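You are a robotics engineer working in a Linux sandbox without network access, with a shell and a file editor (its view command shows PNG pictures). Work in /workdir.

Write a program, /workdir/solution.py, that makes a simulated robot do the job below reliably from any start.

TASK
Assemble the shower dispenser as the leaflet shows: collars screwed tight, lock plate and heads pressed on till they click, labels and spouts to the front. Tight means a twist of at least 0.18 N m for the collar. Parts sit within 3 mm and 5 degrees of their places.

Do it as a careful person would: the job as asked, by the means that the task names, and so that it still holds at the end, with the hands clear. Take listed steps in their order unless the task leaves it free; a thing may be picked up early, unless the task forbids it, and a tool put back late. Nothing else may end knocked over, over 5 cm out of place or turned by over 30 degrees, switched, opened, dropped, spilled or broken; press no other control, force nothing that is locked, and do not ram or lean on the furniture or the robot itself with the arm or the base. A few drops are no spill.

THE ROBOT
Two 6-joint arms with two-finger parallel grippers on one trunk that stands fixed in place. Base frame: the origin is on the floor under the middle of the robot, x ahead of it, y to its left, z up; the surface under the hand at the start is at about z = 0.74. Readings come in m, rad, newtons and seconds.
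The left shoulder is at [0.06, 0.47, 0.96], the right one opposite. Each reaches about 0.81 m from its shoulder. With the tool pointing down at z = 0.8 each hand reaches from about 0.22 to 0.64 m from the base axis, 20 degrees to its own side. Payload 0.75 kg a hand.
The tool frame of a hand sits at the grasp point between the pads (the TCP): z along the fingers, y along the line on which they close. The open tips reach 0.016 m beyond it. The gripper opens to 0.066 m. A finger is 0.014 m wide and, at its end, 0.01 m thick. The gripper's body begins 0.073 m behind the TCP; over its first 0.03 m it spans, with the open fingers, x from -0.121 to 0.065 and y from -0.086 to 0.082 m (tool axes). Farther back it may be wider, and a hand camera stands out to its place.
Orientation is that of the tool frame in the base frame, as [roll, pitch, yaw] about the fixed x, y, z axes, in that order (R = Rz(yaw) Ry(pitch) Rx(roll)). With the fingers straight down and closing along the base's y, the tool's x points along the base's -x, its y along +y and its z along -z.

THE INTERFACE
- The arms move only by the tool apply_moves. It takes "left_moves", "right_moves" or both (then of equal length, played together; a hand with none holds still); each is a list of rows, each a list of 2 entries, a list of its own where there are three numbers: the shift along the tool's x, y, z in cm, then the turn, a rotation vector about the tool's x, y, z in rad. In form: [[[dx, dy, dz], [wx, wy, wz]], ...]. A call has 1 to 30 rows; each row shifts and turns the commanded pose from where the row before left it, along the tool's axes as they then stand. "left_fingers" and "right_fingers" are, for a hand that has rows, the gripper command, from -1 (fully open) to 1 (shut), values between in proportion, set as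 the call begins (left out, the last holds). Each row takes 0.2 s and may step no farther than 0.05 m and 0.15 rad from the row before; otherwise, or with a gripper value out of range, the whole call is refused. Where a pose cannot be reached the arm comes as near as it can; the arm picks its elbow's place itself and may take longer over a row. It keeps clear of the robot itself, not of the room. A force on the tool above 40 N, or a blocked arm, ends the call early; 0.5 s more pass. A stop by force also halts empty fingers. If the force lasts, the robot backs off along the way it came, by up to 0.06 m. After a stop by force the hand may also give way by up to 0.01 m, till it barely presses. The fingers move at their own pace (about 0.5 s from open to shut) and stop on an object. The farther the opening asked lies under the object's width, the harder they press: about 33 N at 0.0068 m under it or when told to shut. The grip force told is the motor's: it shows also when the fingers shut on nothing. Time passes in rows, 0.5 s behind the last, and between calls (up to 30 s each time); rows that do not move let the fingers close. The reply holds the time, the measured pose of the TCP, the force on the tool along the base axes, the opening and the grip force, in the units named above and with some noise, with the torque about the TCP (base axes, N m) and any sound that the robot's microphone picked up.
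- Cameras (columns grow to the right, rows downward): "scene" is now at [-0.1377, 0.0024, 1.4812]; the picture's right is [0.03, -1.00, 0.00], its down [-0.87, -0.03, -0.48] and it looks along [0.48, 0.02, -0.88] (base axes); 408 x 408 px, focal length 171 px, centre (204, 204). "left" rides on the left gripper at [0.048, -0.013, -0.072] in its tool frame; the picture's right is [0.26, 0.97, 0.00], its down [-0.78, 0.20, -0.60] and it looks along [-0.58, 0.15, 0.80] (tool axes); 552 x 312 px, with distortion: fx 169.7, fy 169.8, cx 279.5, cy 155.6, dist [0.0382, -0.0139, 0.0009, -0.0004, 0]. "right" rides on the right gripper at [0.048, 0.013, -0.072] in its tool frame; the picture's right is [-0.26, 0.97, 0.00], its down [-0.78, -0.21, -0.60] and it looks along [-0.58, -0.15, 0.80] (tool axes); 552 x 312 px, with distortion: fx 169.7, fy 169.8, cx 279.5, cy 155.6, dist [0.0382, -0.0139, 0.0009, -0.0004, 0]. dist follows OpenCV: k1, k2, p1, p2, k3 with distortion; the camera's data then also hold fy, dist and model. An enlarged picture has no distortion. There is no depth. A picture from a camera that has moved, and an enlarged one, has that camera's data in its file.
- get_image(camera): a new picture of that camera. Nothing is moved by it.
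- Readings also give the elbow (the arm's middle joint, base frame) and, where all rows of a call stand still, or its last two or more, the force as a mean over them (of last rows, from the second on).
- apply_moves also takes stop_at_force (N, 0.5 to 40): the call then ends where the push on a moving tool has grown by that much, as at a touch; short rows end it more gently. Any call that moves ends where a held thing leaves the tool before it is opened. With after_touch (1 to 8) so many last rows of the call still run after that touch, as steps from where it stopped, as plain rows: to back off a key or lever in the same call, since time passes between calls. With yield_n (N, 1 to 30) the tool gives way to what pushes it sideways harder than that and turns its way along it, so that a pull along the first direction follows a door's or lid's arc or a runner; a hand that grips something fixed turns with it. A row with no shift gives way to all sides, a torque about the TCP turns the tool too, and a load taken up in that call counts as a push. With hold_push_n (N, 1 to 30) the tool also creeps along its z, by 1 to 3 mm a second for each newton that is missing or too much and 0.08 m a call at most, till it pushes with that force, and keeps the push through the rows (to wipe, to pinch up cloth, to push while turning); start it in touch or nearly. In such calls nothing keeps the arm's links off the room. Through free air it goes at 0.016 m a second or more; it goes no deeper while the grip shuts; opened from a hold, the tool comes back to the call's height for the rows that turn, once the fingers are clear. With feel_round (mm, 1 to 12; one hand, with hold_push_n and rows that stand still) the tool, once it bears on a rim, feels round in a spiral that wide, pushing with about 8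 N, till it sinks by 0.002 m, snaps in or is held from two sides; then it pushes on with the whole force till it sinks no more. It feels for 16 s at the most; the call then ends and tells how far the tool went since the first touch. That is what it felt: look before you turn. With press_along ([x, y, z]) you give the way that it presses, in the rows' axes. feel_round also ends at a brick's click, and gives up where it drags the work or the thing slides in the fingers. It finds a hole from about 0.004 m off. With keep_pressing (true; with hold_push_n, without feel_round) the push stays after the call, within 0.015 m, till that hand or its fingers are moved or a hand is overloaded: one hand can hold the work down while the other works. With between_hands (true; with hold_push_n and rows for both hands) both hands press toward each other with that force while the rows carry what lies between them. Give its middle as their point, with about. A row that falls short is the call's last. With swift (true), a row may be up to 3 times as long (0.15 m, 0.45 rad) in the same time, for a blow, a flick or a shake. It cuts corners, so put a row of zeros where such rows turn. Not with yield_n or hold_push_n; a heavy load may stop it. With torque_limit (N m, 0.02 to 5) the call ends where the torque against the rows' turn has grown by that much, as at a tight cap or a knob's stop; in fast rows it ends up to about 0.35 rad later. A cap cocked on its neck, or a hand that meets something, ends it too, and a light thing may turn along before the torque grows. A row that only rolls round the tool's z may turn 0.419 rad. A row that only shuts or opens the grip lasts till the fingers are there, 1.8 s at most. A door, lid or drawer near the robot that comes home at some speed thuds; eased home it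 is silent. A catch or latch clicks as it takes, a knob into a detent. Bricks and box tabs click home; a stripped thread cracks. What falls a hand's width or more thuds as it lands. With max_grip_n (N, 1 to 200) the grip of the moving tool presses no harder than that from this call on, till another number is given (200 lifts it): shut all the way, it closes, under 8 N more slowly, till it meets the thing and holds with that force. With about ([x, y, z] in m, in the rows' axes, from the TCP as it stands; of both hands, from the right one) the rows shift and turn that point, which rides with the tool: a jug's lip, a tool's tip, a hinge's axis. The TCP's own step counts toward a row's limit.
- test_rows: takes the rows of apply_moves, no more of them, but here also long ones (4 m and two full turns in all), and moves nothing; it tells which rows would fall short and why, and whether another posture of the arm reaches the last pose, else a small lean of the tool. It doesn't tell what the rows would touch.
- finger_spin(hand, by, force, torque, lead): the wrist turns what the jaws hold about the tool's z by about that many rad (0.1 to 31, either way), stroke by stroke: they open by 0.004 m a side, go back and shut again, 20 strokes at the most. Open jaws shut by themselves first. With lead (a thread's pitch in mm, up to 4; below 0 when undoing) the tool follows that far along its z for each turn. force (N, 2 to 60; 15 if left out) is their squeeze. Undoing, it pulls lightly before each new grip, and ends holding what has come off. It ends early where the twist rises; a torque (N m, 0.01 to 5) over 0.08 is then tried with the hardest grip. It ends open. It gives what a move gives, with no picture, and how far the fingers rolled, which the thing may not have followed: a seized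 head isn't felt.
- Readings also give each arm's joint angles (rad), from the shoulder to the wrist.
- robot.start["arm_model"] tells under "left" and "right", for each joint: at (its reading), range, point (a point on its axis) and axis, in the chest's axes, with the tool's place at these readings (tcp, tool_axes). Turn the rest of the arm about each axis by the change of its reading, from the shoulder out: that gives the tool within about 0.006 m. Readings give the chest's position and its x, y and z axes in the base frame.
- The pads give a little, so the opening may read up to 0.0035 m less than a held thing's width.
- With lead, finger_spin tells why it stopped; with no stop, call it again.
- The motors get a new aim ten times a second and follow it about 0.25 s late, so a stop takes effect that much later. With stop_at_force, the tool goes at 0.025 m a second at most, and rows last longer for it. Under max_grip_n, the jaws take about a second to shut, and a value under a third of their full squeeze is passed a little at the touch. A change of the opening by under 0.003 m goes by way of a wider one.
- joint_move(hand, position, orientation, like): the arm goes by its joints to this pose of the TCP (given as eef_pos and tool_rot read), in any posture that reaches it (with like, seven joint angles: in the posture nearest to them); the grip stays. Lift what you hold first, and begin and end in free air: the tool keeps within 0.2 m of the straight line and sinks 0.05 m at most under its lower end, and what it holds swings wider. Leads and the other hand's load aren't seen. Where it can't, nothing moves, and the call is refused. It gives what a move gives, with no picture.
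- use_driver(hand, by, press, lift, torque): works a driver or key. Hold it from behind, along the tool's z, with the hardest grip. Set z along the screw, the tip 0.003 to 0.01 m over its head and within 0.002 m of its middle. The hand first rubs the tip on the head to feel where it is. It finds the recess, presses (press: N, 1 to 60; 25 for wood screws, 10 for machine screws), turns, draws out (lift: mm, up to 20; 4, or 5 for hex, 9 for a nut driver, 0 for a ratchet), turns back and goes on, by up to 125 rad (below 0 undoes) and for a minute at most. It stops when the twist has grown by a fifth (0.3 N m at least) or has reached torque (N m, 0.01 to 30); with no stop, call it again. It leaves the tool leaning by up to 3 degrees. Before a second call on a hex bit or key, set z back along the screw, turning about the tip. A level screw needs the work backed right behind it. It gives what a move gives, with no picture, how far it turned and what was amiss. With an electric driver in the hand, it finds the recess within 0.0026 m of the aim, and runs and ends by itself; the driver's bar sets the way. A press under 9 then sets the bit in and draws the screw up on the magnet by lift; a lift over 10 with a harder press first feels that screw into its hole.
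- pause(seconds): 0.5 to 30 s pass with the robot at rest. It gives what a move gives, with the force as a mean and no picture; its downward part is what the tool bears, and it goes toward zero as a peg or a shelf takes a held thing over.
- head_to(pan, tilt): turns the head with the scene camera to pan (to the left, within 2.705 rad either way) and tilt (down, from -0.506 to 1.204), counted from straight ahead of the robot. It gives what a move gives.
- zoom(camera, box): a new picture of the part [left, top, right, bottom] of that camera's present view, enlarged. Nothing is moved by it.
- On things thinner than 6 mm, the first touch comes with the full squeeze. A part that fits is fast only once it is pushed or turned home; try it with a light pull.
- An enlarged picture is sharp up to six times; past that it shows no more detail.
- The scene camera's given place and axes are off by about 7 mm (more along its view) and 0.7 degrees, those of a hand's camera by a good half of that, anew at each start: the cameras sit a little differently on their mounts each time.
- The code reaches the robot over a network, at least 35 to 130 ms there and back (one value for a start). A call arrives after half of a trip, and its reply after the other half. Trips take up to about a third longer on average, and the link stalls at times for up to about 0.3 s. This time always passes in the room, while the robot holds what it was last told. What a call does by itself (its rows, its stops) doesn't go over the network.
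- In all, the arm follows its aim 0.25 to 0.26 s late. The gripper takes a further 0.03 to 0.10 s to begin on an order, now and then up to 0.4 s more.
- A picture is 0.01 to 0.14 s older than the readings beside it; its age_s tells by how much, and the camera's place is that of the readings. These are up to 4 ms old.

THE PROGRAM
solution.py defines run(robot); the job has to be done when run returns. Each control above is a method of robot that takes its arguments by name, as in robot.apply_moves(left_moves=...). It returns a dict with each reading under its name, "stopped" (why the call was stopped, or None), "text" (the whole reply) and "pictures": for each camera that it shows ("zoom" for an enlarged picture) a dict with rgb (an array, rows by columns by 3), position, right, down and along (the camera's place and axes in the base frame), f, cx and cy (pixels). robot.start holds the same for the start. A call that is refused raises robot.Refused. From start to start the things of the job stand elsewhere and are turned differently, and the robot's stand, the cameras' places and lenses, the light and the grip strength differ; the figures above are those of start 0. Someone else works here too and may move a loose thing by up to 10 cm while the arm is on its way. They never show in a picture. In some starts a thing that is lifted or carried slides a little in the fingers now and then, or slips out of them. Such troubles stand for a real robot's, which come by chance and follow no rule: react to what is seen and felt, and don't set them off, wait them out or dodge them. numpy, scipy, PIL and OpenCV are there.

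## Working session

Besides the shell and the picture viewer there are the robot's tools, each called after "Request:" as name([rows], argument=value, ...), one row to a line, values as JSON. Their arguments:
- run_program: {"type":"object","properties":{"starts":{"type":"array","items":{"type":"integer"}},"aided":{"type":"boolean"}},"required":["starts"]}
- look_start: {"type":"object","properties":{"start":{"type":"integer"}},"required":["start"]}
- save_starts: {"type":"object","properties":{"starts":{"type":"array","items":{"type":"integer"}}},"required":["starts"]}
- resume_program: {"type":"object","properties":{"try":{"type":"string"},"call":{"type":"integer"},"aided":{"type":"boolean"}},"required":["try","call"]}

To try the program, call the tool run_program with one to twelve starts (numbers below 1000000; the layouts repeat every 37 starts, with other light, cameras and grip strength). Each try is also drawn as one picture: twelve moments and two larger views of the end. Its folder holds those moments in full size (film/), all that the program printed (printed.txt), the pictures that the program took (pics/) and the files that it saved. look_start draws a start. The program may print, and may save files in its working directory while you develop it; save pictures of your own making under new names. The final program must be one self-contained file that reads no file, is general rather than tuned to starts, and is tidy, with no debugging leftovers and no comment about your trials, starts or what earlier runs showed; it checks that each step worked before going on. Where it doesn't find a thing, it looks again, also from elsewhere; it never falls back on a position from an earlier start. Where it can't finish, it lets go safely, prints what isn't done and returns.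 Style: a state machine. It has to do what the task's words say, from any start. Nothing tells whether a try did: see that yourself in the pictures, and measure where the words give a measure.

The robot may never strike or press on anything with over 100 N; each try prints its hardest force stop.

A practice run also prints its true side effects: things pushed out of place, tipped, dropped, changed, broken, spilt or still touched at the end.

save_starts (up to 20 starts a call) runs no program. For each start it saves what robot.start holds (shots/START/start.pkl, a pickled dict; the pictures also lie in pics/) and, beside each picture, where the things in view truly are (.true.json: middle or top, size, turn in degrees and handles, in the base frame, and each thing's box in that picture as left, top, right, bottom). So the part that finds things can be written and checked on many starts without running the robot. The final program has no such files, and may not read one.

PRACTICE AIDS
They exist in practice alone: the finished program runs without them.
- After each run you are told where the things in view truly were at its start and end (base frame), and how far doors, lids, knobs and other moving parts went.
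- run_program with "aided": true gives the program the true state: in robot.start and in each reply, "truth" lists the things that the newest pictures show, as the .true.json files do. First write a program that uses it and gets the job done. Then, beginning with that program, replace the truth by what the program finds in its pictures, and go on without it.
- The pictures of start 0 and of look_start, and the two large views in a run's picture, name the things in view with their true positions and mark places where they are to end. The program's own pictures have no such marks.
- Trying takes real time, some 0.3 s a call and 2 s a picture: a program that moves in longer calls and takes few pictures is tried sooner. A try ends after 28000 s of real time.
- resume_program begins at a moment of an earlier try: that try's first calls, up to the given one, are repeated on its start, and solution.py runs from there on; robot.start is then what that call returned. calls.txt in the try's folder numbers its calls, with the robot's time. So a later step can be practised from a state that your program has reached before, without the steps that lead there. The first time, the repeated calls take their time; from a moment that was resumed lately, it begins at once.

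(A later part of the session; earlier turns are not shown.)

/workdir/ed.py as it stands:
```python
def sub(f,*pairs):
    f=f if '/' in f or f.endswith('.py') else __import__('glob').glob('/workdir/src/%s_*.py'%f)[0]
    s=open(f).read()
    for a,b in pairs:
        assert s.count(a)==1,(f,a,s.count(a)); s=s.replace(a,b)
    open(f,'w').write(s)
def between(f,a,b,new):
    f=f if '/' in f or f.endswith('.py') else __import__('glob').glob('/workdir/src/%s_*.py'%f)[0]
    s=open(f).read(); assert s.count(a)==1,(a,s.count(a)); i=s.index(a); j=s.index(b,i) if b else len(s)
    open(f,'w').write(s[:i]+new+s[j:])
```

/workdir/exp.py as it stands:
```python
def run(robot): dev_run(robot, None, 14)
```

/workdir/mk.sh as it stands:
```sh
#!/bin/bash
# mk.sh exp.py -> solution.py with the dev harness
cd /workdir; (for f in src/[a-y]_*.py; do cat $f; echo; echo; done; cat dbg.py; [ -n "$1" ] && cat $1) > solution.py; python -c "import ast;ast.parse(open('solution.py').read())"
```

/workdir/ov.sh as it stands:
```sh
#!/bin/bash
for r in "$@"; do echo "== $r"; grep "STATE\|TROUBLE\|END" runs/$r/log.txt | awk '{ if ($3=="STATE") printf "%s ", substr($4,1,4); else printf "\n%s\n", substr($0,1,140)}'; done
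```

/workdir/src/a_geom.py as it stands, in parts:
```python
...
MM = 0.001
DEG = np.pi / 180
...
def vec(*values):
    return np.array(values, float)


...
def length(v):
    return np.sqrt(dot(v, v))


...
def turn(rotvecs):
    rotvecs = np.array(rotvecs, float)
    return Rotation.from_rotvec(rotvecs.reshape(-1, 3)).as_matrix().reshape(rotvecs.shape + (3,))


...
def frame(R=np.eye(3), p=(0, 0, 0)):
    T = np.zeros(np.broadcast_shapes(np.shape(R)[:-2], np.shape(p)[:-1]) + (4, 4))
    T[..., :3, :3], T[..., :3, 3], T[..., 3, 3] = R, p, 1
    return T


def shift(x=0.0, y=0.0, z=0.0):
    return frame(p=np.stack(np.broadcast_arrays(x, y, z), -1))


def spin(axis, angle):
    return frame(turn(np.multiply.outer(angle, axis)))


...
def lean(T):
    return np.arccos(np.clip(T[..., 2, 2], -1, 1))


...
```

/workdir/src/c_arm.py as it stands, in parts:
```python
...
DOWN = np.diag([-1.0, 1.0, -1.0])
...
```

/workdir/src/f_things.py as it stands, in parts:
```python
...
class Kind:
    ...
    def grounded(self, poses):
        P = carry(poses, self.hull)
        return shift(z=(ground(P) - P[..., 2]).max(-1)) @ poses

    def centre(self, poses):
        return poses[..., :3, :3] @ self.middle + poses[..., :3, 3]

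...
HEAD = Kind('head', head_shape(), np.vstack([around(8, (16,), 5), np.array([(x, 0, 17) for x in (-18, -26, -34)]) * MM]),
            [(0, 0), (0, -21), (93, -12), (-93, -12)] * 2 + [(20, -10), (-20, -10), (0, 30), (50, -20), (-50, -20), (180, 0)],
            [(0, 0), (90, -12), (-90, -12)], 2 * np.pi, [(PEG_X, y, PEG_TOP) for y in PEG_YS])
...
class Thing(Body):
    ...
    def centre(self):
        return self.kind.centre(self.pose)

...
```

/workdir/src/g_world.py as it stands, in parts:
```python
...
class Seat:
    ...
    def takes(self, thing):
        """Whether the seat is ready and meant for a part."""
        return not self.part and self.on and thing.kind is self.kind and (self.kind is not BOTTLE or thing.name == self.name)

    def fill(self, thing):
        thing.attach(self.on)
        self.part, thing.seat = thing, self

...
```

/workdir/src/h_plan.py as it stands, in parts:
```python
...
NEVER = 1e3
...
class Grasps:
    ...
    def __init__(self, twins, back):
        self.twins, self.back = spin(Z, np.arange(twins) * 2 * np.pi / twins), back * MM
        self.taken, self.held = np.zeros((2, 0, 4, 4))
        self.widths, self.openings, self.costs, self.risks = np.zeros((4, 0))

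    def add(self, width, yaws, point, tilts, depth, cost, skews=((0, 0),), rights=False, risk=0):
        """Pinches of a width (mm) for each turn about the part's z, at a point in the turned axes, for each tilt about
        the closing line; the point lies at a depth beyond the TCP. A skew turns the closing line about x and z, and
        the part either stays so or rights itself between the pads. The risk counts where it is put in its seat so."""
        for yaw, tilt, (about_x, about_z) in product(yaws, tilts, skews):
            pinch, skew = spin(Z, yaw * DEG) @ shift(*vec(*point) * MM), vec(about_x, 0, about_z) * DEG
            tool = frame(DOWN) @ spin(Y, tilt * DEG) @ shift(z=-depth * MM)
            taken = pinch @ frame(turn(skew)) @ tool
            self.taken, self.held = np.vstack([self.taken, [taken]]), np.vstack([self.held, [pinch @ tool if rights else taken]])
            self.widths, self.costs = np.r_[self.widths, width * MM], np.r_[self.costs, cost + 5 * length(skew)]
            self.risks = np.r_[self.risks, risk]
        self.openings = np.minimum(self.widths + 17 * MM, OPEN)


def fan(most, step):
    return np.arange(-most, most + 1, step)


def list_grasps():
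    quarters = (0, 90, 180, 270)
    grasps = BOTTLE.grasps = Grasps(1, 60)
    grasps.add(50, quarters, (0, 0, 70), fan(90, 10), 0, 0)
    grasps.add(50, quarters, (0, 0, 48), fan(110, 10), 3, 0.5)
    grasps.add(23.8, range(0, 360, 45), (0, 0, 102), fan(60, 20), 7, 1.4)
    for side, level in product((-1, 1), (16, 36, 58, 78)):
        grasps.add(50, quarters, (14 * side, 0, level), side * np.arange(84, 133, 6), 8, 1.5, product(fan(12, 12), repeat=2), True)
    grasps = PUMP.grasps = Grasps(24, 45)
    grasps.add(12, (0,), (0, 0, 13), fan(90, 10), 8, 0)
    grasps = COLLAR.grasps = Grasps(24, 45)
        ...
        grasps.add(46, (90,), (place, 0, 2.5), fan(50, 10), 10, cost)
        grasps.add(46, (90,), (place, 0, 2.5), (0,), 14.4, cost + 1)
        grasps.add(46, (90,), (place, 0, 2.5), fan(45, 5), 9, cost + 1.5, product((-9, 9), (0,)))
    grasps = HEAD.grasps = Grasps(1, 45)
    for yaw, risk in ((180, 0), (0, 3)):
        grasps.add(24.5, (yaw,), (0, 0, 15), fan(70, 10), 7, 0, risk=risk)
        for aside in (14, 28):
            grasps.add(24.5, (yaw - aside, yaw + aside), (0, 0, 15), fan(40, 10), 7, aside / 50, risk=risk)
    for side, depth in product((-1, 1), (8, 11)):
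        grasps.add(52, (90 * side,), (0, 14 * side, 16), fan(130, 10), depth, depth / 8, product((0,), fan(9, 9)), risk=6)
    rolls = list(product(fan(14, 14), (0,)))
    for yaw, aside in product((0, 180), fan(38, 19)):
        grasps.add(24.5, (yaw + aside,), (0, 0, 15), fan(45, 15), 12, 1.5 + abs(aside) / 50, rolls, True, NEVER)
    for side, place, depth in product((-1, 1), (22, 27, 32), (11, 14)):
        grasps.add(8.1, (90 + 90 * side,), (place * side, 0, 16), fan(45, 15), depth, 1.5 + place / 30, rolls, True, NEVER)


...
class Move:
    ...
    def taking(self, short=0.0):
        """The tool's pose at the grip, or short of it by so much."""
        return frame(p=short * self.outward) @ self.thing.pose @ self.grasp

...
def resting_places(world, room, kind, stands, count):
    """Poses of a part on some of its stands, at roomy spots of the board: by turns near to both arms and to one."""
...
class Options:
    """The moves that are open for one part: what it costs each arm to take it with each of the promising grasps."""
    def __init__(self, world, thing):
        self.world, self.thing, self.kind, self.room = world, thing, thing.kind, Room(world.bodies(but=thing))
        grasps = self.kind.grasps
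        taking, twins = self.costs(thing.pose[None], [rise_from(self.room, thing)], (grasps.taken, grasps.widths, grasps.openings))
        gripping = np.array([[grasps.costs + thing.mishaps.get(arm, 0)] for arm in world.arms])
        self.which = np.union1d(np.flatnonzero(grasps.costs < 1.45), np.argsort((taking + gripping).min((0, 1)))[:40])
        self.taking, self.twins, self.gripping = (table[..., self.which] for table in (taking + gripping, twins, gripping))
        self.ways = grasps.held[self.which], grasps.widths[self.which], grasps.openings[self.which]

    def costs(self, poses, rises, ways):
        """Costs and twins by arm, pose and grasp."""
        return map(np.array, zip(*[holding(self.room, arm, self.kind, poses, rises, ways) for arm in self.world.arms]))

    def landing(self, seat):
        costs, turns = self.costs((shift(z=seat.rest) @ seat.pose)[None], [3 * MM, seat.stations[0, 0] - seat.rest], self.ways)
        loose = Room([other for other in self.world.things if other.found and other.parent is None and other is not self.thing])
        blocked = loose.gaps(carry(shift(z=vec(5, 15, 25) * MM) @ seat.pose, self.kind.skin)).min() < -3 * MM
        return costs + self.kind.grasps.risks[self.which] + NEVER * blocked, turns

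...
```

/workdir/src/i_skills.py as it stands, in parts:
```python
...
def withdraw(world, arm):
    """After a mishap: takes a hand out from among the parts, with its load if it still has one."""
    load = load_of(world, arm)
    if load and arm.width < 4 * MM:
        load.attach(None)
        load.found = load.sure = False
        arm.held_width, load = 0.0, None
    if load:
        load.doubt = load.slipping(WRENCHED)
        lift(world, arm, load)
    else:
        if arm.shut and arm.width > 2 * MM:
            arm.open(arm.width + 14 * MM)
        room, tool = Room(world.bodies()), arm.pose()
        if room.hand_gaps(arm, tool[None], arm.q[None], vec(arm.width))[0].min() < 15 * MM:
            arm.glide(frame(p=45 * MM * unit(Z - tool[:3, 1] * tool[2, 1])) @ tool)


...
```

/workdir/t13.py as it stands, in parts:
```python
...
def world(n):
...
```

```bash
cd /workdir; cat > /tmp/e4.py <<'EOF'
from ed import *
between('h',"    def add(self, width, yaws","        self.openings =",'''    def add(self, width, yaws, point, tilts, depth, cost, skews=((0, 0),), rights=False, risk=0, roll=0):
        """Pinches of a width (mm) for each turn about the part's z, at a point in the turned axes, rolled about x there,
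        for each tilt about the closing line; the point lies at a depth beyond the TCP. A skew turns the closing line
        about x and z, and the part either stays so or rights itself between the pads. The risk counts where it is put
        in its seat so."""
        for yaw, tilt, (about_x, about_z) in product(yaws, tilts, skews):
            pinch = spin(Z, yaw * DEG) @ shift(*vec(*point) * MM) @ spin(X, roll * DEG)
            tool, skew = frame(DOWN) @ spin(Y, tilt * DEG) @ shift(z=-depth * MM), vec(about_x, 0, about_z) * DEG
            taken = pinch @ frame(turn(skew)) @ tool
            self.taken, self.held = np.vstack([self.taken, [taken]]), np.vstack([self.held, [pinch @ tool if rights else taken]])
            self.widths, self.costs = np.r_[self.widths, width * MM], np.r_[self.costs, cost + 5 * length(skew)]
            self.risks = np.r_[self.risks, risk]
''')
between('h',"    rolls = list(product(fan(14, 14), (0,)))","\n\nlist_grasps()",'''    makeshift = dict(tilts=fan(60, 15), skews=list(product(fan(15, 15), (0,))), rights=True, risk=NEVER)
    for yaw, way in ((0, -1), (180, 1)):
        grasps.add(24.5, yaw + fan(38, 19), (0, 0, 15), depth=12, cost=1.7, **makeshift)
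        for place, depth in product((22, 27, 32), (11, 14)):
            grasps.add(8.1, (yaw,), (way * place, 0, 16), depth=depth, cost=1.5 + place / 30, **makeshift)
        for roll in (-90, 90):
            grasps.add(21, (yaw,), (0, 0, 10.5), depth=11, cost=1.5, roll=roll, **makeshift)
            grasps.add(6.5, (yaw,), (way * 28, 0, 16.2), depth=13, cost=2.5, roll=roll, **makeshift)
''')
sub('i',("if load and arm.width < 4 * MM:","if load and arm.width < 2.5 * MM:"))
EOF
python /tmp/e4.py; (timeout 420 python t41.py h 1 40 > /tmp/a.txt 2>&1 &); timeout 420 python t41.py h 2 40 > /tmp/b.txt 2>&1; cat /tmp/a.txt /tmp/b.txt | grep "NONE\|93"
```

```text
4 [-52.23 -68.58] rest (-93, -12) hd 129 gap 5 seat 2: NONE 1s
22 [ 165.26 -292.68] rest (93, -12) hd -45 gap 3 seat 0: r11.6/52 r7.4/52 l0.4/24 12s
30 [  -0.68 -249.27] rest (-93, -12) hd -156 gap 35 seat 2: r11.5/52 5s
32 [ 128.9  -309.52] rest (-93, -12) hd -45 gap 6 seat 0: r12.2/21 r9.1/52 r2.0/24 13s
30 [  38.73 -133.21] rest (93, -12) hd -177 gap 5 seat 0: NONE 1s
32 [-43.33 -88.22] rest (0, -21) hd -87 gap 1 seat 1: NONE 1s
26 [114.03  75.05] rest (0, -21) hd -55 gap 8 seat 1: NONE 1s
22 [  45.71 -229.09] rest (93, -12) hd 115 gap 35 seat 1: r11.0/21 r7.4/52 l0.4/24 13s
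32 [ -40.8  -123.76] rest (-93, -12) hd 130 gap 3 seat 0: NONE 1s
13 [ 56.79 -97.2 ] rest (93, -12) hd 115 gap 4 seat 1: NONE 0s
26 [ 51.03 -32.01] rest (0, -21) hd 99 gap 4 seat 0: NONE 1s
4 [ 122.25 -340.63] rest (-93, -12) hd 123 gap 24 seat 0: NONE 7s
22 [ 60.17 -55.72] rest (93, -12) hd 147 gap 3 seat 1: NONE 1s
5 [ 156.22 -345.22] rest (-93, -12) hd 174 gap 0 seat 2: r11.3/52 5s
30 [57.28  8.15] rest (0, 0) hd 118 gap 4 seat 1: NONE 1s
30 [62.69 14.6 ] rest (-93, -12) hd -140 gap 6 seat 1: NONE 1s
4 [108.55 -44.39] rest (93, -12) hd 143 gap 35 seat 2: NONE 6s
35 [   7.68 -146.76] rest (-93, -12) hd -103 gap 3 seat 1: NONE 5s
35 [193.33 -65.46] rest (0, -21) hd -148 gap 11 seat 1: r2.0/24 0s
1 [58.82 29.99] rest (-93, -12) hd -119 gap 5 seat 1: NONE 1s
35 [66.64 36.89] rest (93, -12) hd -172 gap 7 seat 2: NONE 1s
30 [ 117.   -274.67] rest (93, -12) hd 159 gap 7 seat 0: r11.0/21 r8.0/52 r0.9/24 11s
26 [  -7.33 -369.  ] rest (-93, -12) hd 161 gap 35 seat 2: r10.9/52 6s
20 [136.94 -71.23] rest (-93, -12) hd -128 gap 0 seat 0: NONE 0s
23 [ 158.07 -124.54] rest (93, -12) hd -49 gap 2 seat 1: NONE 6s
30 [ -26.16 -137.31] rest (-93, -12) hd -21 gap 4 seat 1: NONE 1s
30 [ -15.63 -175.2 ] rest (-93, -12) hd -82 gap 29 seat 0: r11.7/21 r8.4/52 r0.9/24 10s
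23 [171.89  62.04] rest (93, -12) hd 177 gap 7 seat 1: NONE 6s
```

```bash
cd /workdir; cat > t42.py <<'EOF'
from t13 import *
for n in map(int,sys.argv[1:]):
    w,B=world(n); k=4; kind=HEAD
    for step in w.steps[:k]:
        for s in step:
            t=[t for t in w.things if not t.seat and s.takes(t)][0]; t.local=s.pose; t.found=t.sure=True; s.fill(t)
    for s in w.steps[k][1:]:
        t=[t for t in w.things if not t.seat and s.takes(t)][0]; t.local=s.pose; t.found=t.sure=True; s.fill(t)
    h=[t for t in w.things if t.kind is kind and not t.seat][0]; h.found=h.sure=True
    h.local=kind.grounded(frame(p=vec(60,-300,0)*MM)@spin(Z,123*DEG)@spin(Y,-12*DEG)@spin(X,-93*DEG)@shift(*-kind.middle))
    o=Options(w,h); stages=resting_places(w,o.room,kind,kind.stands,6); staying,turns=o.costs(shift(z=.003)@stages,[.03],o.ways)
    up=lean(stages)<.1; wide=o.ways[1]>.05
    print(n,B,len(stages),'spots',np.unique(np.round(kind.centre(stages)[:,:2]*1e3),axis=0).tolist(),'take',o.taking.min(),'up/wide',staying[:,up][...,wide].min(),'side/wide',staying[:,~up][...,wide].min(),
      'both',(staying[:,up][...,wide].min(1)+staying[:,~up][...,wide].min(1)).min(),'land',o.landing(w.steps[4][0])[0].min(), 'land wide',o.landing(w.steps[4][0])[0][...,wide].min())
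    c=staying[:,up][...,wide].min((0,1)); g=o.ways[0][wide]
    print([(round(np.degrees(np.pi-lean(T))),round(x,1)) for T,x in zip(g,c) if x<NEVER])
    c=staying[:,~up][...,wide].min((0,1))
    print([(round(np.degrees(np.pi-lean(T))),round(x,1)) for T,x in zip(g,c) if x<NEVER])
EOF
python t42.py 4 23
```

```text
4 [0.29 0.09 0.75] 324 spots [[-40.0, -340.0], [-40.0, -290.0], [-40.0, -190.0], [-40.0, 200.0], [10.0, -190.0], [80.0, -90.0]] take 1.6096695992573449 up/wide 0.04959097290633451 side/wide 0.12506075849157794 both 1000.0495909729063 land 0.0 land wide 6.0
[(60, np.float64(3.4)), (50, np.float64(1.3)), (40, np.float64(0.5)), (30, np.float64(0.3)), (20, np.float64(0.1)), (10, np.float64(0.1)), (0, np.float64(0.3)), (10, np.float64(0.1)), (20, np.float64(0.1)), (30, np.float64(0.3)), (40, np.float64(0.6)), (60, np.float64(3.2)), (50, np.float64(1.1)), (40, np.float64(0.5)), (30, np.float64(0.3)), (20, np.float64(0.1)), (10, np.float64(0.0)), (0, np.float64(0.3)), (10, np.float64(0.1)), (20, np.float64(0.1)), (30, np.float64(0.3)), (40, np.float64(0.5)), (60, np.float64(3.4)), (50, np.float64(1.3)), (40, np.float64(0.5)), (30, np.float64(0.3)), (20, np.float64(0.1)), (10, np.float64(0.1)), (0, np.float64(0.3)), (10, np.float64(0.1)), (20, np.float64(0.1)), (30, np.float64(0.3)), (40, np.float64(0.6)), (60, np.float64(3.2)), (50, np.float64(1.1)), (40, np.float64(0.5)), (30, np.float64(0.3)), (20, np.float64(0.1)), (10, np.float64(0.0)), (0, np.float64(0.3)), (10, np.float64(0.1)), (20, np.float64(0.1)), (30, np.float64(0.3)), (40, np.float64(0.5))]
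[(90, np.float64(0.1)), (100, np.float64(0.4))]
23 [ 0.29 -0.01  0.75] 324 spots [[-40.0, -340.0], [-40.0, -290.0], [-40.0, -230.0], [80.0, 20.0], [100.0, -30.0], [160.0, -30.0]] take 1.7449717401652838 up/wide 0.03305785123966867 side/wide 0.0029778712871584775 both 1000.0029778712872 land 0.0 land wide 6.0
[(50, np.float64(1.3)), (40, np.float64(0.7)), (30, np.float64(0.3)), (20, np.float64(0.1)), (10, np.float64(0.0)), (0, np.float64(0.2)), (10, np.float64(0.0)), (20, np.float64(0.1)), (30, np.float64(0.3)), (40, np.float64(0.6)), (50, np.float64(1.2)), (40, np.float64(0.7)), (30, np.float64(0.3)), (20, np.float64(0.1)), (10, np.float64(0.0)), (0, np.float64(0.2)), (10, np.float64(0.0)), (20, np.float64(0.1)), (30, np.float64(0.3)), (40, np.float64(0.5)), (50, np.float64(1.3)), (40, np.float64(0.7)), (30, np.float64(0.3)), (20, np.float64(0.1)), (10, np.float64(0.0)), (0, np.float64(0.2)), (10, np.float64(0.0)), (20, np.float64(0.1)), (30, np.float64(0.3)), (40, np.float64(0.6)), (50, np.float64(1.2)), (40, np.float64(0.7)), (30, np.float64(0.3)), (20, np.float64(0.1)), (10, np.float64(0.0)), (0, np.float64(0.2)), (10, np.float64(0.0)), (20, np.float64(0.1)), (30, np.float64(0.3)), (40, np.float64(0.5))]
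[(90, np.float64(0.0)), (100, np.float64(0.0))]
```

```bash
cd /workdir; cat > /tmp/e5.py <<'EOF'
from ed import *
sub('h',("self.widths, self.openings, self.costs, self.risks = np.zeros((4, 0))","self.widths, self.openings, self.costs, self.risks, self.usual = np.zeros((5, 0))"),
("            self.risks = np.r_[self.risks, risk]\n","            self.risks, self.usual = np.r_[self.risks, risk], np.r_[self.usual, cost < 1.45]\n"),
("np.flatnonzero(grasps.costs < 1.45)","np.flatnonzero(grasps.usual)"),
("""    for side, depth in product((-1, 1), (8, 11)):
        grasps.add(52, (90 * side,), (0, 14 * side, 16), fan(130, 10), depth, depth / 8, product((0,), fan(9, 9)), risk=6)
""","""    for side, depth in product((-1, 1), (9, 12)):
        grasps.add(52, (90 * side,), (0, 14 * side, 16), fan(110, 10), depth, depth / 9, product((0,), fan(11, 11)), risk=6)
"""))
EOF
python /tmp/e5.py; python t42.py 4 | cut -c1-700;  (timeout 400 python t41.py h 1 40 > /tmp/a.txt 2>&1 &); timeout 400 python t41.py h 2 40 > /tmp/b.txt 2>&1; cat /tmp/a.txt /tmp/b.txt | grep "NONE\|93"
```

```text
4 [0.29 0.09 0.75] 324 spots [[-40.0, -340.0], [-40.0, -290.0], [-40.0, -190.0], [-40.0, 200.0], [10.0, -190.0], [80.0, -90.0]] take 1.6096695992573449 up/wide 0.03372841752358208 side/wide 0.03338506618201851 both 1.7709053209810086 land 0.0 land wide 6.0
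[(60, np.float64(3.3)), (50, np.float64(1.2)), (50, np.float64(1.2)), (50, np.float64(1.2)), (40, np.float64(0.5)), (40, np.float64(0.5)), (40, np.float64(0.5)), (30, np.float64(0.3)), (30, np.float64(0.3)), (30, np.float64(0.3)), (20, np.float64(0.1)), (20, np.float64(0.1)), (20, np.float64(0.1)), (10, np.float64(0.0)), (10, np.float64(0.1)), (10, np.float64(0.0)), (0, np.float64(0.3)), (0, np.float64(0.3)), (0, np.float64(0.3)), (10, np.float64(0.0)), (10, np.float64(0.1)), (10, np.float64(0.0)), (20, np.float64(0.1)), (20, np.float64(0.1)), (20, np.float64(0.1)), (30, np.float64(0.3)), (30, np.float64(0.3)), (30, np.float64(0.3)), (40, np.float64(0.5)), (40, np.float64(0.5)), (40, np.floa
[(110, np.float64(0.2)), (100, np.float64(0.1)), (90, np.float64(0.5)), (80, np.float64(0.0)), (70, np.float64(0.2)), (60, np.float64(0.5)), (50, np.float64(1.1)), (40, np.float64(1.9)), (50, np.float64(0.8)), (60, np.float64(0.5)), (70, np.float64(0.2)), (80, np.float64(0.0)), (90, np.float64(0.2)), (100, np.float64(0.4)), (110, np.float64(0.2)), (110, np.float64(0.1)), (100, np.float64(0.1)), (90, np.float64(0.4)), (80, np.float64(0.0)), (70, np.float64(0.1)), (60, np.float64(0.3)), (50, np.float64(0.7)), (40, np.float64(1.5)), (50, np.float64(0.5)), (60, np.float64(0.3)), (70, np.float64(0.1)), (80, np.float64(0.0)), (90, np.float64(0.2)), (100, np.float64(0.4)), (110, np.float64(0.1)), (
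4 [-52.23 -68.58] rest (-93, -12) hd 129 gap 5 seat 2: NONE 1s
22 [ 165.26 -292.68] rest (93, -12) hd -45 gap 3 seat 0: r11.2/52 r7.2/52 l0.4/24 22s
30 [  -0.68 -249.27] rest (-93, -12) hd -156 gap 35 seat 2: r8.7/52 r0.2/24 8s
32 [ 128.9  -309.52] rest (-93, -12) hd -45 gap 6 seat 0: r12.2/21 r9.1/52 r2.0/24 18s
30 [  38.73 -133.21] rest (93, -12) hd -177 gap 5 seat 0: NONE 1s
32 [-43.33 -88.22] rest (0, -21) hd -87 gap 1 seat 1: NONE 1s
26 [114.03  75.05] rest (0, -21) hd -55 gap 8 seat 1: NONE 1s
22 [  45.71 -229.09] rest (93, -12) hd 115 gap 35 seat 1: r10.9/21 r7.2/52 l0.4/24 20s
32 [ -40.8  -123.76] rest (-93, -12) hd 130 gap 3 seat 0: NONE 1s
13 [ 56.79 -97.2 ] rest (93, -12) hd 115 gap 4 seat 1: NONE 1s
26 [ 51.03 -32.01] rest (0, -21) hd 99 gap 4 seat 0: NONE 1s
4 [ 122.25 -340.63] rest (-93, -12) hd 123 gap 24 seat 0: r11.8/21 r8.8/52 l0.8/24 21s
4 [ 112.86 -106.87] rest (-93, -12) hd 65 gap 0 seat 1: r14.3/52 r8.8/52 l0.8/24 21s
22 [ 60.17 -55.72] rest (93, -12) hd 147 gap 3 seat 1: NONE 1s
5 [ 156.22 -345.22] rest (-93, -12) hd 174 gap 0 seat 2: r8.2/52 r0.1/24 8s
30 [57.28  8.15] rest (0, 0) hd 118 gap 4 seat 1: NONE 1s
30 [62.69 14.6 ] rest (-93, -12) hd -140 gap 6 seat 1: NONE 1s
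4 [108.55 -44.39] rest (93, -12) hd 143 gap 35 seat 2: l16.3/52 l12.3/52 l2.3/24 19s
35 [   7.68 -146.76] rest (-93, -12) hd -103 gap 3 seat 1: r15.4/21 r11.1/52 r1.1/24 18s
35 [193.33 -65.46] rest (0, -21) hd -148 gap 11 seat 1: r2.0/24 0s
1 [58.82 29.99] rest (-93, -12) hd -119 gap 5 seat 1: NONE 1s
35 [66.64 36.89] rest (93, -12) hd -172 gap 7 seat 2: NONE 1s
30 [ 117.   -274.67] rest (93, -12) hd 159 gap 7 seat 0: r11.0/21 r7.8/52 r0.9/24 20s
26 [  -7.33 -369.  ] rest (-93, -12) hd 161 gap 35 seat 2: r8.9/52 r0.1/24 10s
20 [136.94 -71.23] rest (-93, -12) hd -128 gap 0 seat 0: NONE 1s
23 [ 158.07 -124.54] rest (93, -12) hd -49 gap 2 seat 1: r11.2/21 r8.1/52 r0.0/24 22s
30 [ -26.16 -137.31] rest (-93, -12) hd -21 gap 4 seat 1: NONE 1s
30 [ -15.63 -175.2 ] rest (-93, -12) hd -82 gap 29 seat 0: r11.7/21 r8.3/52 r0.9/24 20s
23 [171.89  62.04] rest (93, -12) hd 177 gap 7 seat 1: NONE 10s
```

```bash
cd /workdir; (timeout 560 python t13.py 0 2 3 6 8 9 11 7 12 15 > /tmp/a.txt 2>&1 &); timeout 560 python t13.py 17 18 19 21 25 28 29 24 16 27 > /tmp/b.txt 2>&1; sleep 20; cat /tmp/a.txt /tmp/b.txt | sed 's/([lr] [-0-9]* [0-9.]*)//g'
```

```text
0 [ 0.29 -0.01] blL0.1 orL2.9 grL8.5* grL4.0* grL0.0 puL0.9 puL0.9 puL1.7 coR0.7  coR0.8  coR1.0  plR0.8 heR0.4 heR1.2 heR4.2 49s
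2 [0.34 0.09] blL0.0 grL0.0 orL7.9* orL3.1 puL0.8 puL0.9 puL0.9 coR0.7  coR1.7  coR3.1  plL1.1 heR0.2 heR1.9 heR3.5* heL0.9 38s
3 [ 0.4  -0.06] blL1.3 orL3.6 grL10.4* grL2.8 puL1.2 puL1.9 puL3.1 coR0.3  coR0.4  coR0.7  plR1.3 heR0.4 heR0.5 heR1.6 28s
6 [0.4  0.09] blR0.9 grL1.4 orL9.8* orL3.9* orL0.0 puL0.8 puL0.9 puL1.2 coR1.1  coR2.6  coR3.1  plL1.7 heR0.6 heR5.5 heR4.5* heL1.7 43s
8 [0.4  0.09] orL0.0 grL1.4 blL8.1* blL3.1 puL0.8 puL0.9 puL1.2 coR0.9  coR2.4  coR2.5  plL1.7 heR0.7 heR2.6 heR5.2* heL1.3 35s
9 [ 0.29 -0.06] grL0.0 blL1.7 orL2.3 puL0.8 puL1.2 puL2.3 coR0.9  coR0.9  coR1.0  plR0.5 heR0.2 heR0.3 heR0.6 21s
11 [0.4  0.14] grL0.0 blL1.4 orL7.2* orL3.1 puL0.8 puL0.9 puL0.9 coR1.7  coL2.4  coL2.9  plL1.3 heR3.1 heR4.5* heL0.1 34s
7 [ 0.4  -0.01] grL0.0 blL1.0 orL1.9 puL0.8 puL1.3 puL2.3 coR0.4  coR0.6  coR1.7  plR1.4 heR1.1 heR0.5 heR1.8 19s
12 [0.34 0.09] orL0.0 grL0.1 blL0.2 puL0.8 puL0.8 puL0.8 coR0.7  coR1.7  coR3.1  plL1.1 heR0.3 heR2.9 18s
15 [ 0.4  -0.01] grL0.1 blL0.1 orL1.5 puL0.8 puL1.3 puL2.3 coR0.3  coR0.6  coR1.7  plR1.5 heR0.2 heR0.3 heR5.9* heR0.9 25s
4 [ 120.24 -226.5 ] rest (93, -12) hd 46 gap 8 seat 2: r12.1/21 r9.0/52 r0.6/24 18s
35 [ 59.54 -87.52] rest (0, -21) hd -147 gap 4 seat 2: r3.4/24 1s
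32 [ 144.34 -201.59] rest (12, -21) hd 94 gap 0 seat 2: r1.5/24 1s
13 [ -10.7  -145.24] rest (-12, -21) hd 154 gap 9 seat 0: r5.2/24 r0.3/24 14s
17 [0.29 0.14] blL0.0 orL1.4 grL8.9* grL4.0 puL0.9 puL0.9 puL0.9 coL0.6  coR0.9  coR2.6  plL0.5 heR0.9 heL2.2 heR3.9* heL0.6 45s
18 [0.24 0.04] blL0.0 grL1.4 orL7.9* orR3.9 puL0.8 puL0.9 puL0.9 coR0.9  coR1.3  coR1.7  plL0.5 heR0.0 heR0.3 heR1.6 32s
19 [ 0.4  -0.01] blR0.1 grL0.3 orL3.8 puL0.8 puL1.3 puL2.3 coR0.4  coR0.6  coR1.7  plR1.4 heR0.2 heR0.3 heR1.8 20s
21 [ 0.4  -0.06] blL1.0 orL2.8 NONE(green bottle [271. 167.  34.]) puL1.2 puL2.0 puL3.1 coR0.2  coR0.4  coR0.9  plR1.3 heR0.5 heR0.6 heR0.8 19s
25 [0.29 0.04] grL0.0 orL0.0 blL0.1 puL0.8 puL0.8 puL0.9 coR0.4  coR0.6  coR1.7  plL1.0 heR0.2 heR0.3 heR3.5 22s
28 [0.34 0.04] blL0.1 orL0.9 grL5.5* grL0.1 puL0.9 puL0.9 puL1.2 coR0.3  coR0.9  coR1.8  plL1.3 heR0.3 heR0.4 heR3.9* heR1.3 36s
  skip orange bottle 90
29 [ 0.34 -0.06] grL0.0 blR0.0 orL11.7* orL5.6* orR0.4 puL0.9 puL1.7 puL2.4 coR0.6  coR0.8  coR0.8  plR0.8 heR0.2 heR0.4 heR0.5 38s
24 [0.29 0.14] blL0.0 grL0.1 orL1.5 puL0.9 puL0.9 puL0.9 coL0.6  coR0.8  coL1.8  plL0.5 heR0.9 heL2.3 heR9.3* heL0.6 30s
16 [0.34 0.04] grL0.0 blR0.1 orL0.2 puL0.8 puL0.8 puL1.2 coR0.3  coR0.9  coR1.7  plL1.3 heR0.3 heR1.0 heR4.7 20s
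27 [0.34 0.04] grL0.0 blL0.1 orL0.6 puL0.9 puL0.9 puL1.2 coR0.3  coR1.0  coR1.7  plL1.3 heR0.3 heR0.7 heR5.2* heL1.2 28s
```

```bash
cd /workdir; pkill -f t41.py; mkdir -p bak/s9; cp src/* bak/s9/; ./mk.sh exp.py
```

```text
(no output)
```

Request:
run_program(starts=[209,113,92,83], aided=true)

```text
start 209: the program ran to its end; ended at 1429 s after 1113 calls; force stops 0; side effects: none; picture: runs/034_start209/film.png
truly, at the start (base frame, m): shampoo bottle middle [0.338, 0.41, 0.803], turned 25.0 degrees; pump middle [0.465, 0.44, 0.816], turned -90.0 degrees; conditioner bottle middle [0.373, 0.138, 0.803], turned -100.0 degrees; pump middle [0.465, 0.38, 0.816], turned -90.0 degrees; body wash bottle middle [0.518, 0.451, 0.803], turned -174.0 degrees; pump middle [0.465, 0.32, 0.816], turned -90.0 degrees; collar middle [0.29, -0.055, 0.758], turned -90.0 degrees; pump head middle [0.441, -0.075, 0.772], turned -90.0 degrees; collar middle [0.29, -0.115, 0.758], turned -90.0 degrees; pump head middle [0.441, -0.135, 0.772], turned -90.0 degrees; collar middle [0.288, -0.184, 0.758], turned -18.0 degrees; pump head middle [0.436, -0.204, 0.758], turned -139.0 degrees; lock plate middle [0.46, 0.11, 0.766], turned -90.0 degrees; dispenser bracket middle [0.295, 0.14, 0.806], turned -90.0 degrees; dispenser parts board middle [0.365, 0.14, 0.792], turned -90.0 degrees; yellow cloth middle [0.369, 0.665, 0.746]
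truly, at the end (base frame, m): shampoo bottle middle [0.297, 0.202, 0.811], turned -90.0 degrees; pump middle [0.297, 0.202, 0.836], turned -163.0 degrees; conditioner bottle middle [0.296, 0.138, 0.811], turned -90.0 degrees; body wash bottle middle [0.296, 0.074, 0.811], turned -90.0 degrees; pump middle [0.296, 0.139, 0.836], turned -135.0 degrees; collar middle [0.296, 0.138, 0.862], turned -26.0 degrees; pump head middle [0.282, 0.139, 0.896], turned -91.0 degrees; collar middle [0.297, 0.202, 0.862], turned 173.0 degrees; pump head middle [0.282, 0.074, 0.896], turned -90.0 degrees; collar middle [0.296, 0.074, 0.862], turned 80.0 degrees; pump head middle [0.284, 0.203, 0.896], turned -91.0 degrees; lock plate middle [0.297, 0.138, 0.854], turned -90.0 degrees; yellow cloth middle [0.369, 0.665, 0.746]
The dispenser is assembled.

start 113: the program ran to its end; ended at 1226 s after 1005 calls; force stops 0; side effects: shower head is still touched; picture: runs/034_start113/film.png
truly, at the start (base frame, m): shampoo bottle middle [0.49, 0.471, 0.803], turned 96.0 degrees; conditioner bottle middle [0.261, 0.049, 0.803], turned -44.0 degrees; body wash bottle middle [0.628, 0.292, 0.765], turned -60.0 degrees; pump middle [0.515, 0.27, 0.816], turned -90.0 degrees; collar middle [0.34, -0.105, 0.758], turned -90.0 degrees; pump head middle [0.491, -0.125, 0.772], turned -90.0 degrees; collar middle [0.34, -0.165, 0.758], turned -90.0 degrees; pump head middle [0.491, -0.185, 0.772], turned -90.0 degrees; collar middle [0.34, -0.225, 0.758], turned -90.0 degrees; pump head middle [0.491, -0.245, 0.772], turned -90.0 degrees; lock plate middle [0.51, 0.06, 0.766], turned -90.0 degrees; dispenser bracket middle [0.345, 0.09, 0.806], turned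 -90.0 degrees; dispenser parts board middle [0.415, 0.09, 0.792], turned -90.0 degrees; yellow cloth middle [0.419, 0.615, 0.746]; leaflet middle [0.766, 0.054, 0.873], turned -91.0 degrees
truly, at the end (base frame, m): shampoo bottle middle [0.35, 0.16, 0.811], turned -90.0 degrees; pump middle [0.351, 0.031, 0.836], turned 153.0 degrees; conditioner bottle middle [0.35, 0.095, 0.811], turned -89.0 degrees; pump middle [0.351, 0.095, 0.836], turned -28.0 degrees; body wash bottle middle [0.351, 0.032, 0.811], turned -89.0 degrees; pump middle [0.349, 0.16, 0.836], turned -106.0 degrees; collar middle [0.35, 0.095, 0.862], turned 9.0 degrees; pump head middle [0.492, -0.125, 0.772], turned -90.0 degrees; collar middle [0.351, 0.032, 0.862], turned 109.0 degrees; pump head middle [0.193, -0.579, 1.169], turned 73.0 degrees; collar middle [0.35, 0.16, 0.862], turned 110.0 degrees; pump head middle [0.492, -0.245, 0.772], turned -90.0 degrees; lock plate middle [0.35, 0.095, 0.854], turned -89.0 degrees; yellow cloth middle [0.419, 0.615, 0.746]
Trouble: the left camera does not show the board and the bracket where they were.
Trouble: the left camera does not show the board and the bracket where they were.
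Trouble: the part has slipped in the right hand.
Trouble: the head has shifted too far in the fingers.
Trouble: there is no place to set the head down.
Trouble: there is no place to set the head down.
Trouble: there is no place to set the head down.
Trouble: there is no place to set the head down.
Trouble: there is no place to set the head down.
Trouble: there is no place to set the head down.
Not done: head on the pump in the green bottle, head on the pump in the blue bottle, head on the pump in the orange bottle.

start 92: the program ran to its end; ended at 1230 s after 1026 calls; force stops 0; side effects: none; picture: runs/034_start92/film.png
truly, at the start (base frame, m): shampoo bottle middle [0.339, 0.306, 0.803], turned 2.0 degrees; pump middle [0.415, 0.34, 0.816], turned -90.0 degrees; conditioner bottle middle [0.239, 0.216, 0.803], turned -3.0 degrees; pump middle [0.415, 0.28, 0.816], turned -90.0 degrees; body wash bottle middle [0.548, 0.294, 0.765], turned -128.0 degrees; pump middle [0.415, 0.22, 0.816], turned -90.0 degrees; collar middle [0.24, -0.155, 0.758], turned -90.0 degrees; pump head middle [0.417, -0.171, 0.76], turned 0.0 degrees; collar middle [0.24, -0.215, 0.758], turned -90.0 degrees; pump head middle [0.391, -0.235, 0.772], turned -90.0 degrees; collar middle [0.24, -0.275, 0.758], turned -90.0 degrees; pump head middle [0.41, -0.303, 0.762], turned 127.0 degrees; lock plate middle [0.41, 0.01, 0.766], turned -90.0 degrees; dispenser parts board middle [0.315, 0.04, 0.792], turned -90.0 degrees; dispenser bracket middle [0.245, 0.04, 0.806], turned -90.0 degrees; leaflet middle [0.663, -0.029, 0.873], turned -98.0 degrees
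truly, at the end (base frame, m): shampoo bottle middle [0.246, 0.105, 0.811], turned -90.0 degrees; conditioner bottle middle [0.246, 0.041, 0.811], turned -90.0 degrees; pump middle [0.245, 0.04, 0.836], turned -137.0 degrees; body wash bottle middle [0.246, -0.024, 0.811], turned -90.0 degrees; pump middle [0.245, 0.105, 0.836], turned -61.0 degrees; collar middle [0.246, 0.105, 0.862], turned -52.0 degrees; pump head middle [0.231, -0.023, 0.896], turned -89.0 degrees; collar middle [0.246, 0.041, 0.862], turned -126.0 degrees; pump head middle [0.232, 0.04, 0.896], turned -90.0 degrees; collar middle [0.246, -0.024, 0.862], turned -129.0 degrees; pump head middle [0.232, 0.105, 0.896], turned -90.0 degrees; lock plate middle [0.246, 0.04, 0.854], turned 90.0 degrees; yellow cloth middle [0.319, 0.565, 0.746]
The dispenser is assembled.

start 83: the program ran to its end; ended at 1079 s after 942 calls; force stops 0; side effects: none; picture: runs/034_start83/film.png
truly, at the start (base frame, m): shampoo bottle middle [0.31, 0.112, 0.803], turned 114.0 degrees; pump middle [0.465, 0.24, 0.816], turned -90.0 degrees; conditioner bottle middle [0.392, 0.099, 0.803], turned -119.0 degrees; pump middle [0.465, 0.18, 0.816], turned -90.0 degrees; body wash bottle middle [0.557, 0.222, 0.797], turned 154.0 degrees; pump middle [0.465, 0.12, 0.816], turned -90.0 degrees; collar middle [0.29, -0.255, 0.758], turned -90.0 degrees; pump head middle [0.441, -0.275, 0.772], turned -90.0 degrees; collar middle [0.29, -0.315, 0.758], turned -90.0 degrees; pump head middle [0.441, -0.335, 0.772], turned -90.0 degrees; collar middle [0.275, -0.36, 0.758], turned 89.0 degrees; pump head middle [0.441, -0.395, 0.772], turned -90.0 degrees; lock plate middle [0.46, -0.09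, 0.766], turned -90.0 degrees; dispenser bracket middle [0.295, -0.06, 0.806], turned -90.0 degrees; dispenser parts board middle [0.365, -0.06, 0.792], turned -90.0 degrees; leaflet middle [0.676, -0.129, 0.873], turned -96.0 degrees
truly, at the end (base frame, m): shampoo bottle middle [0.297, 0.006, 0.811], turned -90.0 degrees; conditioner bottle middle [0.297, -0.057, 0.811], turned -90.0 degrees; pump middle [0.296, -0.122, 0.836], turned 26.0 degrees; body wash bottle middle [0.296, -0.122, 0.811], turned -90.0 degrees; pump middle [0.297, -0.057, 0.836], turned -75.0 degrees; collar middle [0.297, -0.057, 0.862], turned 94.0 degrees; pump head middle [0.282, -0.122, 0.896], turned -90.0 degrees; collar middle [0.297, 0.006, 0.862], turned 170.0 degrees; pump head middle [0.283, 0.007, 0.896], turned -90.0 degrees; collar middle [0.296, -0.122, 0.862], turned 21.0 degrees; pump head middle [0.283, -0.058, 0.896], turned -89.0 degrees; lock plate middle [0.297, -0.057, 0.854], turned -90.0 degrees; yellow cloth middle [0.369, 0.465, 0.746]
The dispenser is assembled.
```

```bash
cd /workdir; ./ov.sh 034_start209 034_start113 034_start92 034_start83
```

```text
== 034_start209
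prep surv take carr put_ chec take carr put_ chec insp chec insp chec insp chec insp chec take carr set_ chec insp chec insp chec insp chec insp chec take carr set_ chec insp chec take carr put_ chec take carr put_ chec take carr put_ chec take carr put_ chec take carr put_ chec fast take carr put_ chec fast take carr put_ chec fast take carr put_ chec fast insp chec surv sear sear sear sear sear sear sear sear sear sear sear sear sear prep surv sear sear sear sear sear sear sear sear sear sear sear insp chec take carr put_ fast take carr put_ fast take carr set_ chec take carr put_ fast revi fast leve fast fast leve fast fast leve fast fini 
[1113 1429s] END real 2451 cpu 213
== 034_start113
prep surv take carr put_ chec insp chec take carr put_ chec insp chec insp chec insp chec insp chec take carr set_ chec insp chec insp chec insp chec 
[163 195s] TROUBLE Trouble('the left camera does not show the board and the bracket where they were') 
reco surv insp chec 
[176 207s] TROUBLE Trouble('the left camera does not show the board and the bracket where they were') 
reco surv take carr set_ chec insp chec take carr put_ chec take carr put_ chec take carr put_ chec take carr put_ chec take carr put_ chec fast take carr put_ chec fast take take take carr set_ chec take carr put_ chec fast take carr put_ chec fast take carr put_ 
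[871 1089s] TROUBLE Trouble('the part has slipped in the right hand') 
reco surv carr put_ 
[947 1184s] TROUBLE Trouble('the head has shifted too far in the fingers') 
reco surv carr 
[959 1197s] TROUBLE Trouble('there is no place to set the head down') 
reco surv carr 
[968 1202s] TROUBLE Trouble('there is no place to set the head down') 
reco surv carr 
[977 1207s] TROUBLE Trouble('there is no place to set the head down') 
reco surv carr 
[986 1212s] TROUBLE Trouble('there is no place to set the head down') 
reco surv carr 
[995 1217s] TROUBLE Trouble('there is no place to set the head down') 
reco surv carr give 
[1005 1226s] END real 2317 cpu 160
== 034_start92
prep surv take carr put_ chec insp chec insp chec insp chec take carr put_ chec insp chec take carr set_ chec take carr put_ chec take carr put_ chec take carr put_ chec take carr put_ chec take carr put_ chec fast take carr put_ chec fast take carr put_ chec fast take carr put_ chec fast take carr put_ fast take carr put_ fast take carr put_ fast revi fast leve fast fast leve fast fast leve fast fini 
[1026 1230s] END real 2185 cpu 124
== 034_start83
prep surv take carr put_ chec insp chec take carr put_ chec insp chec insp chec insp chec take carr set_ chec take carr put_ chec take carr put_ chec take carr put_ chec take carr put_ chec take carr put_ chec fast take surv take carr put_ chec fast take carr put_ chec fast take carr put_ chec fast take carr put_ fast take carr put_ fast take carr put_ fast revi fast leve fast fast leve fast fast leve fast fini 
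[942 1079s] END real 2003 cpu 132
```

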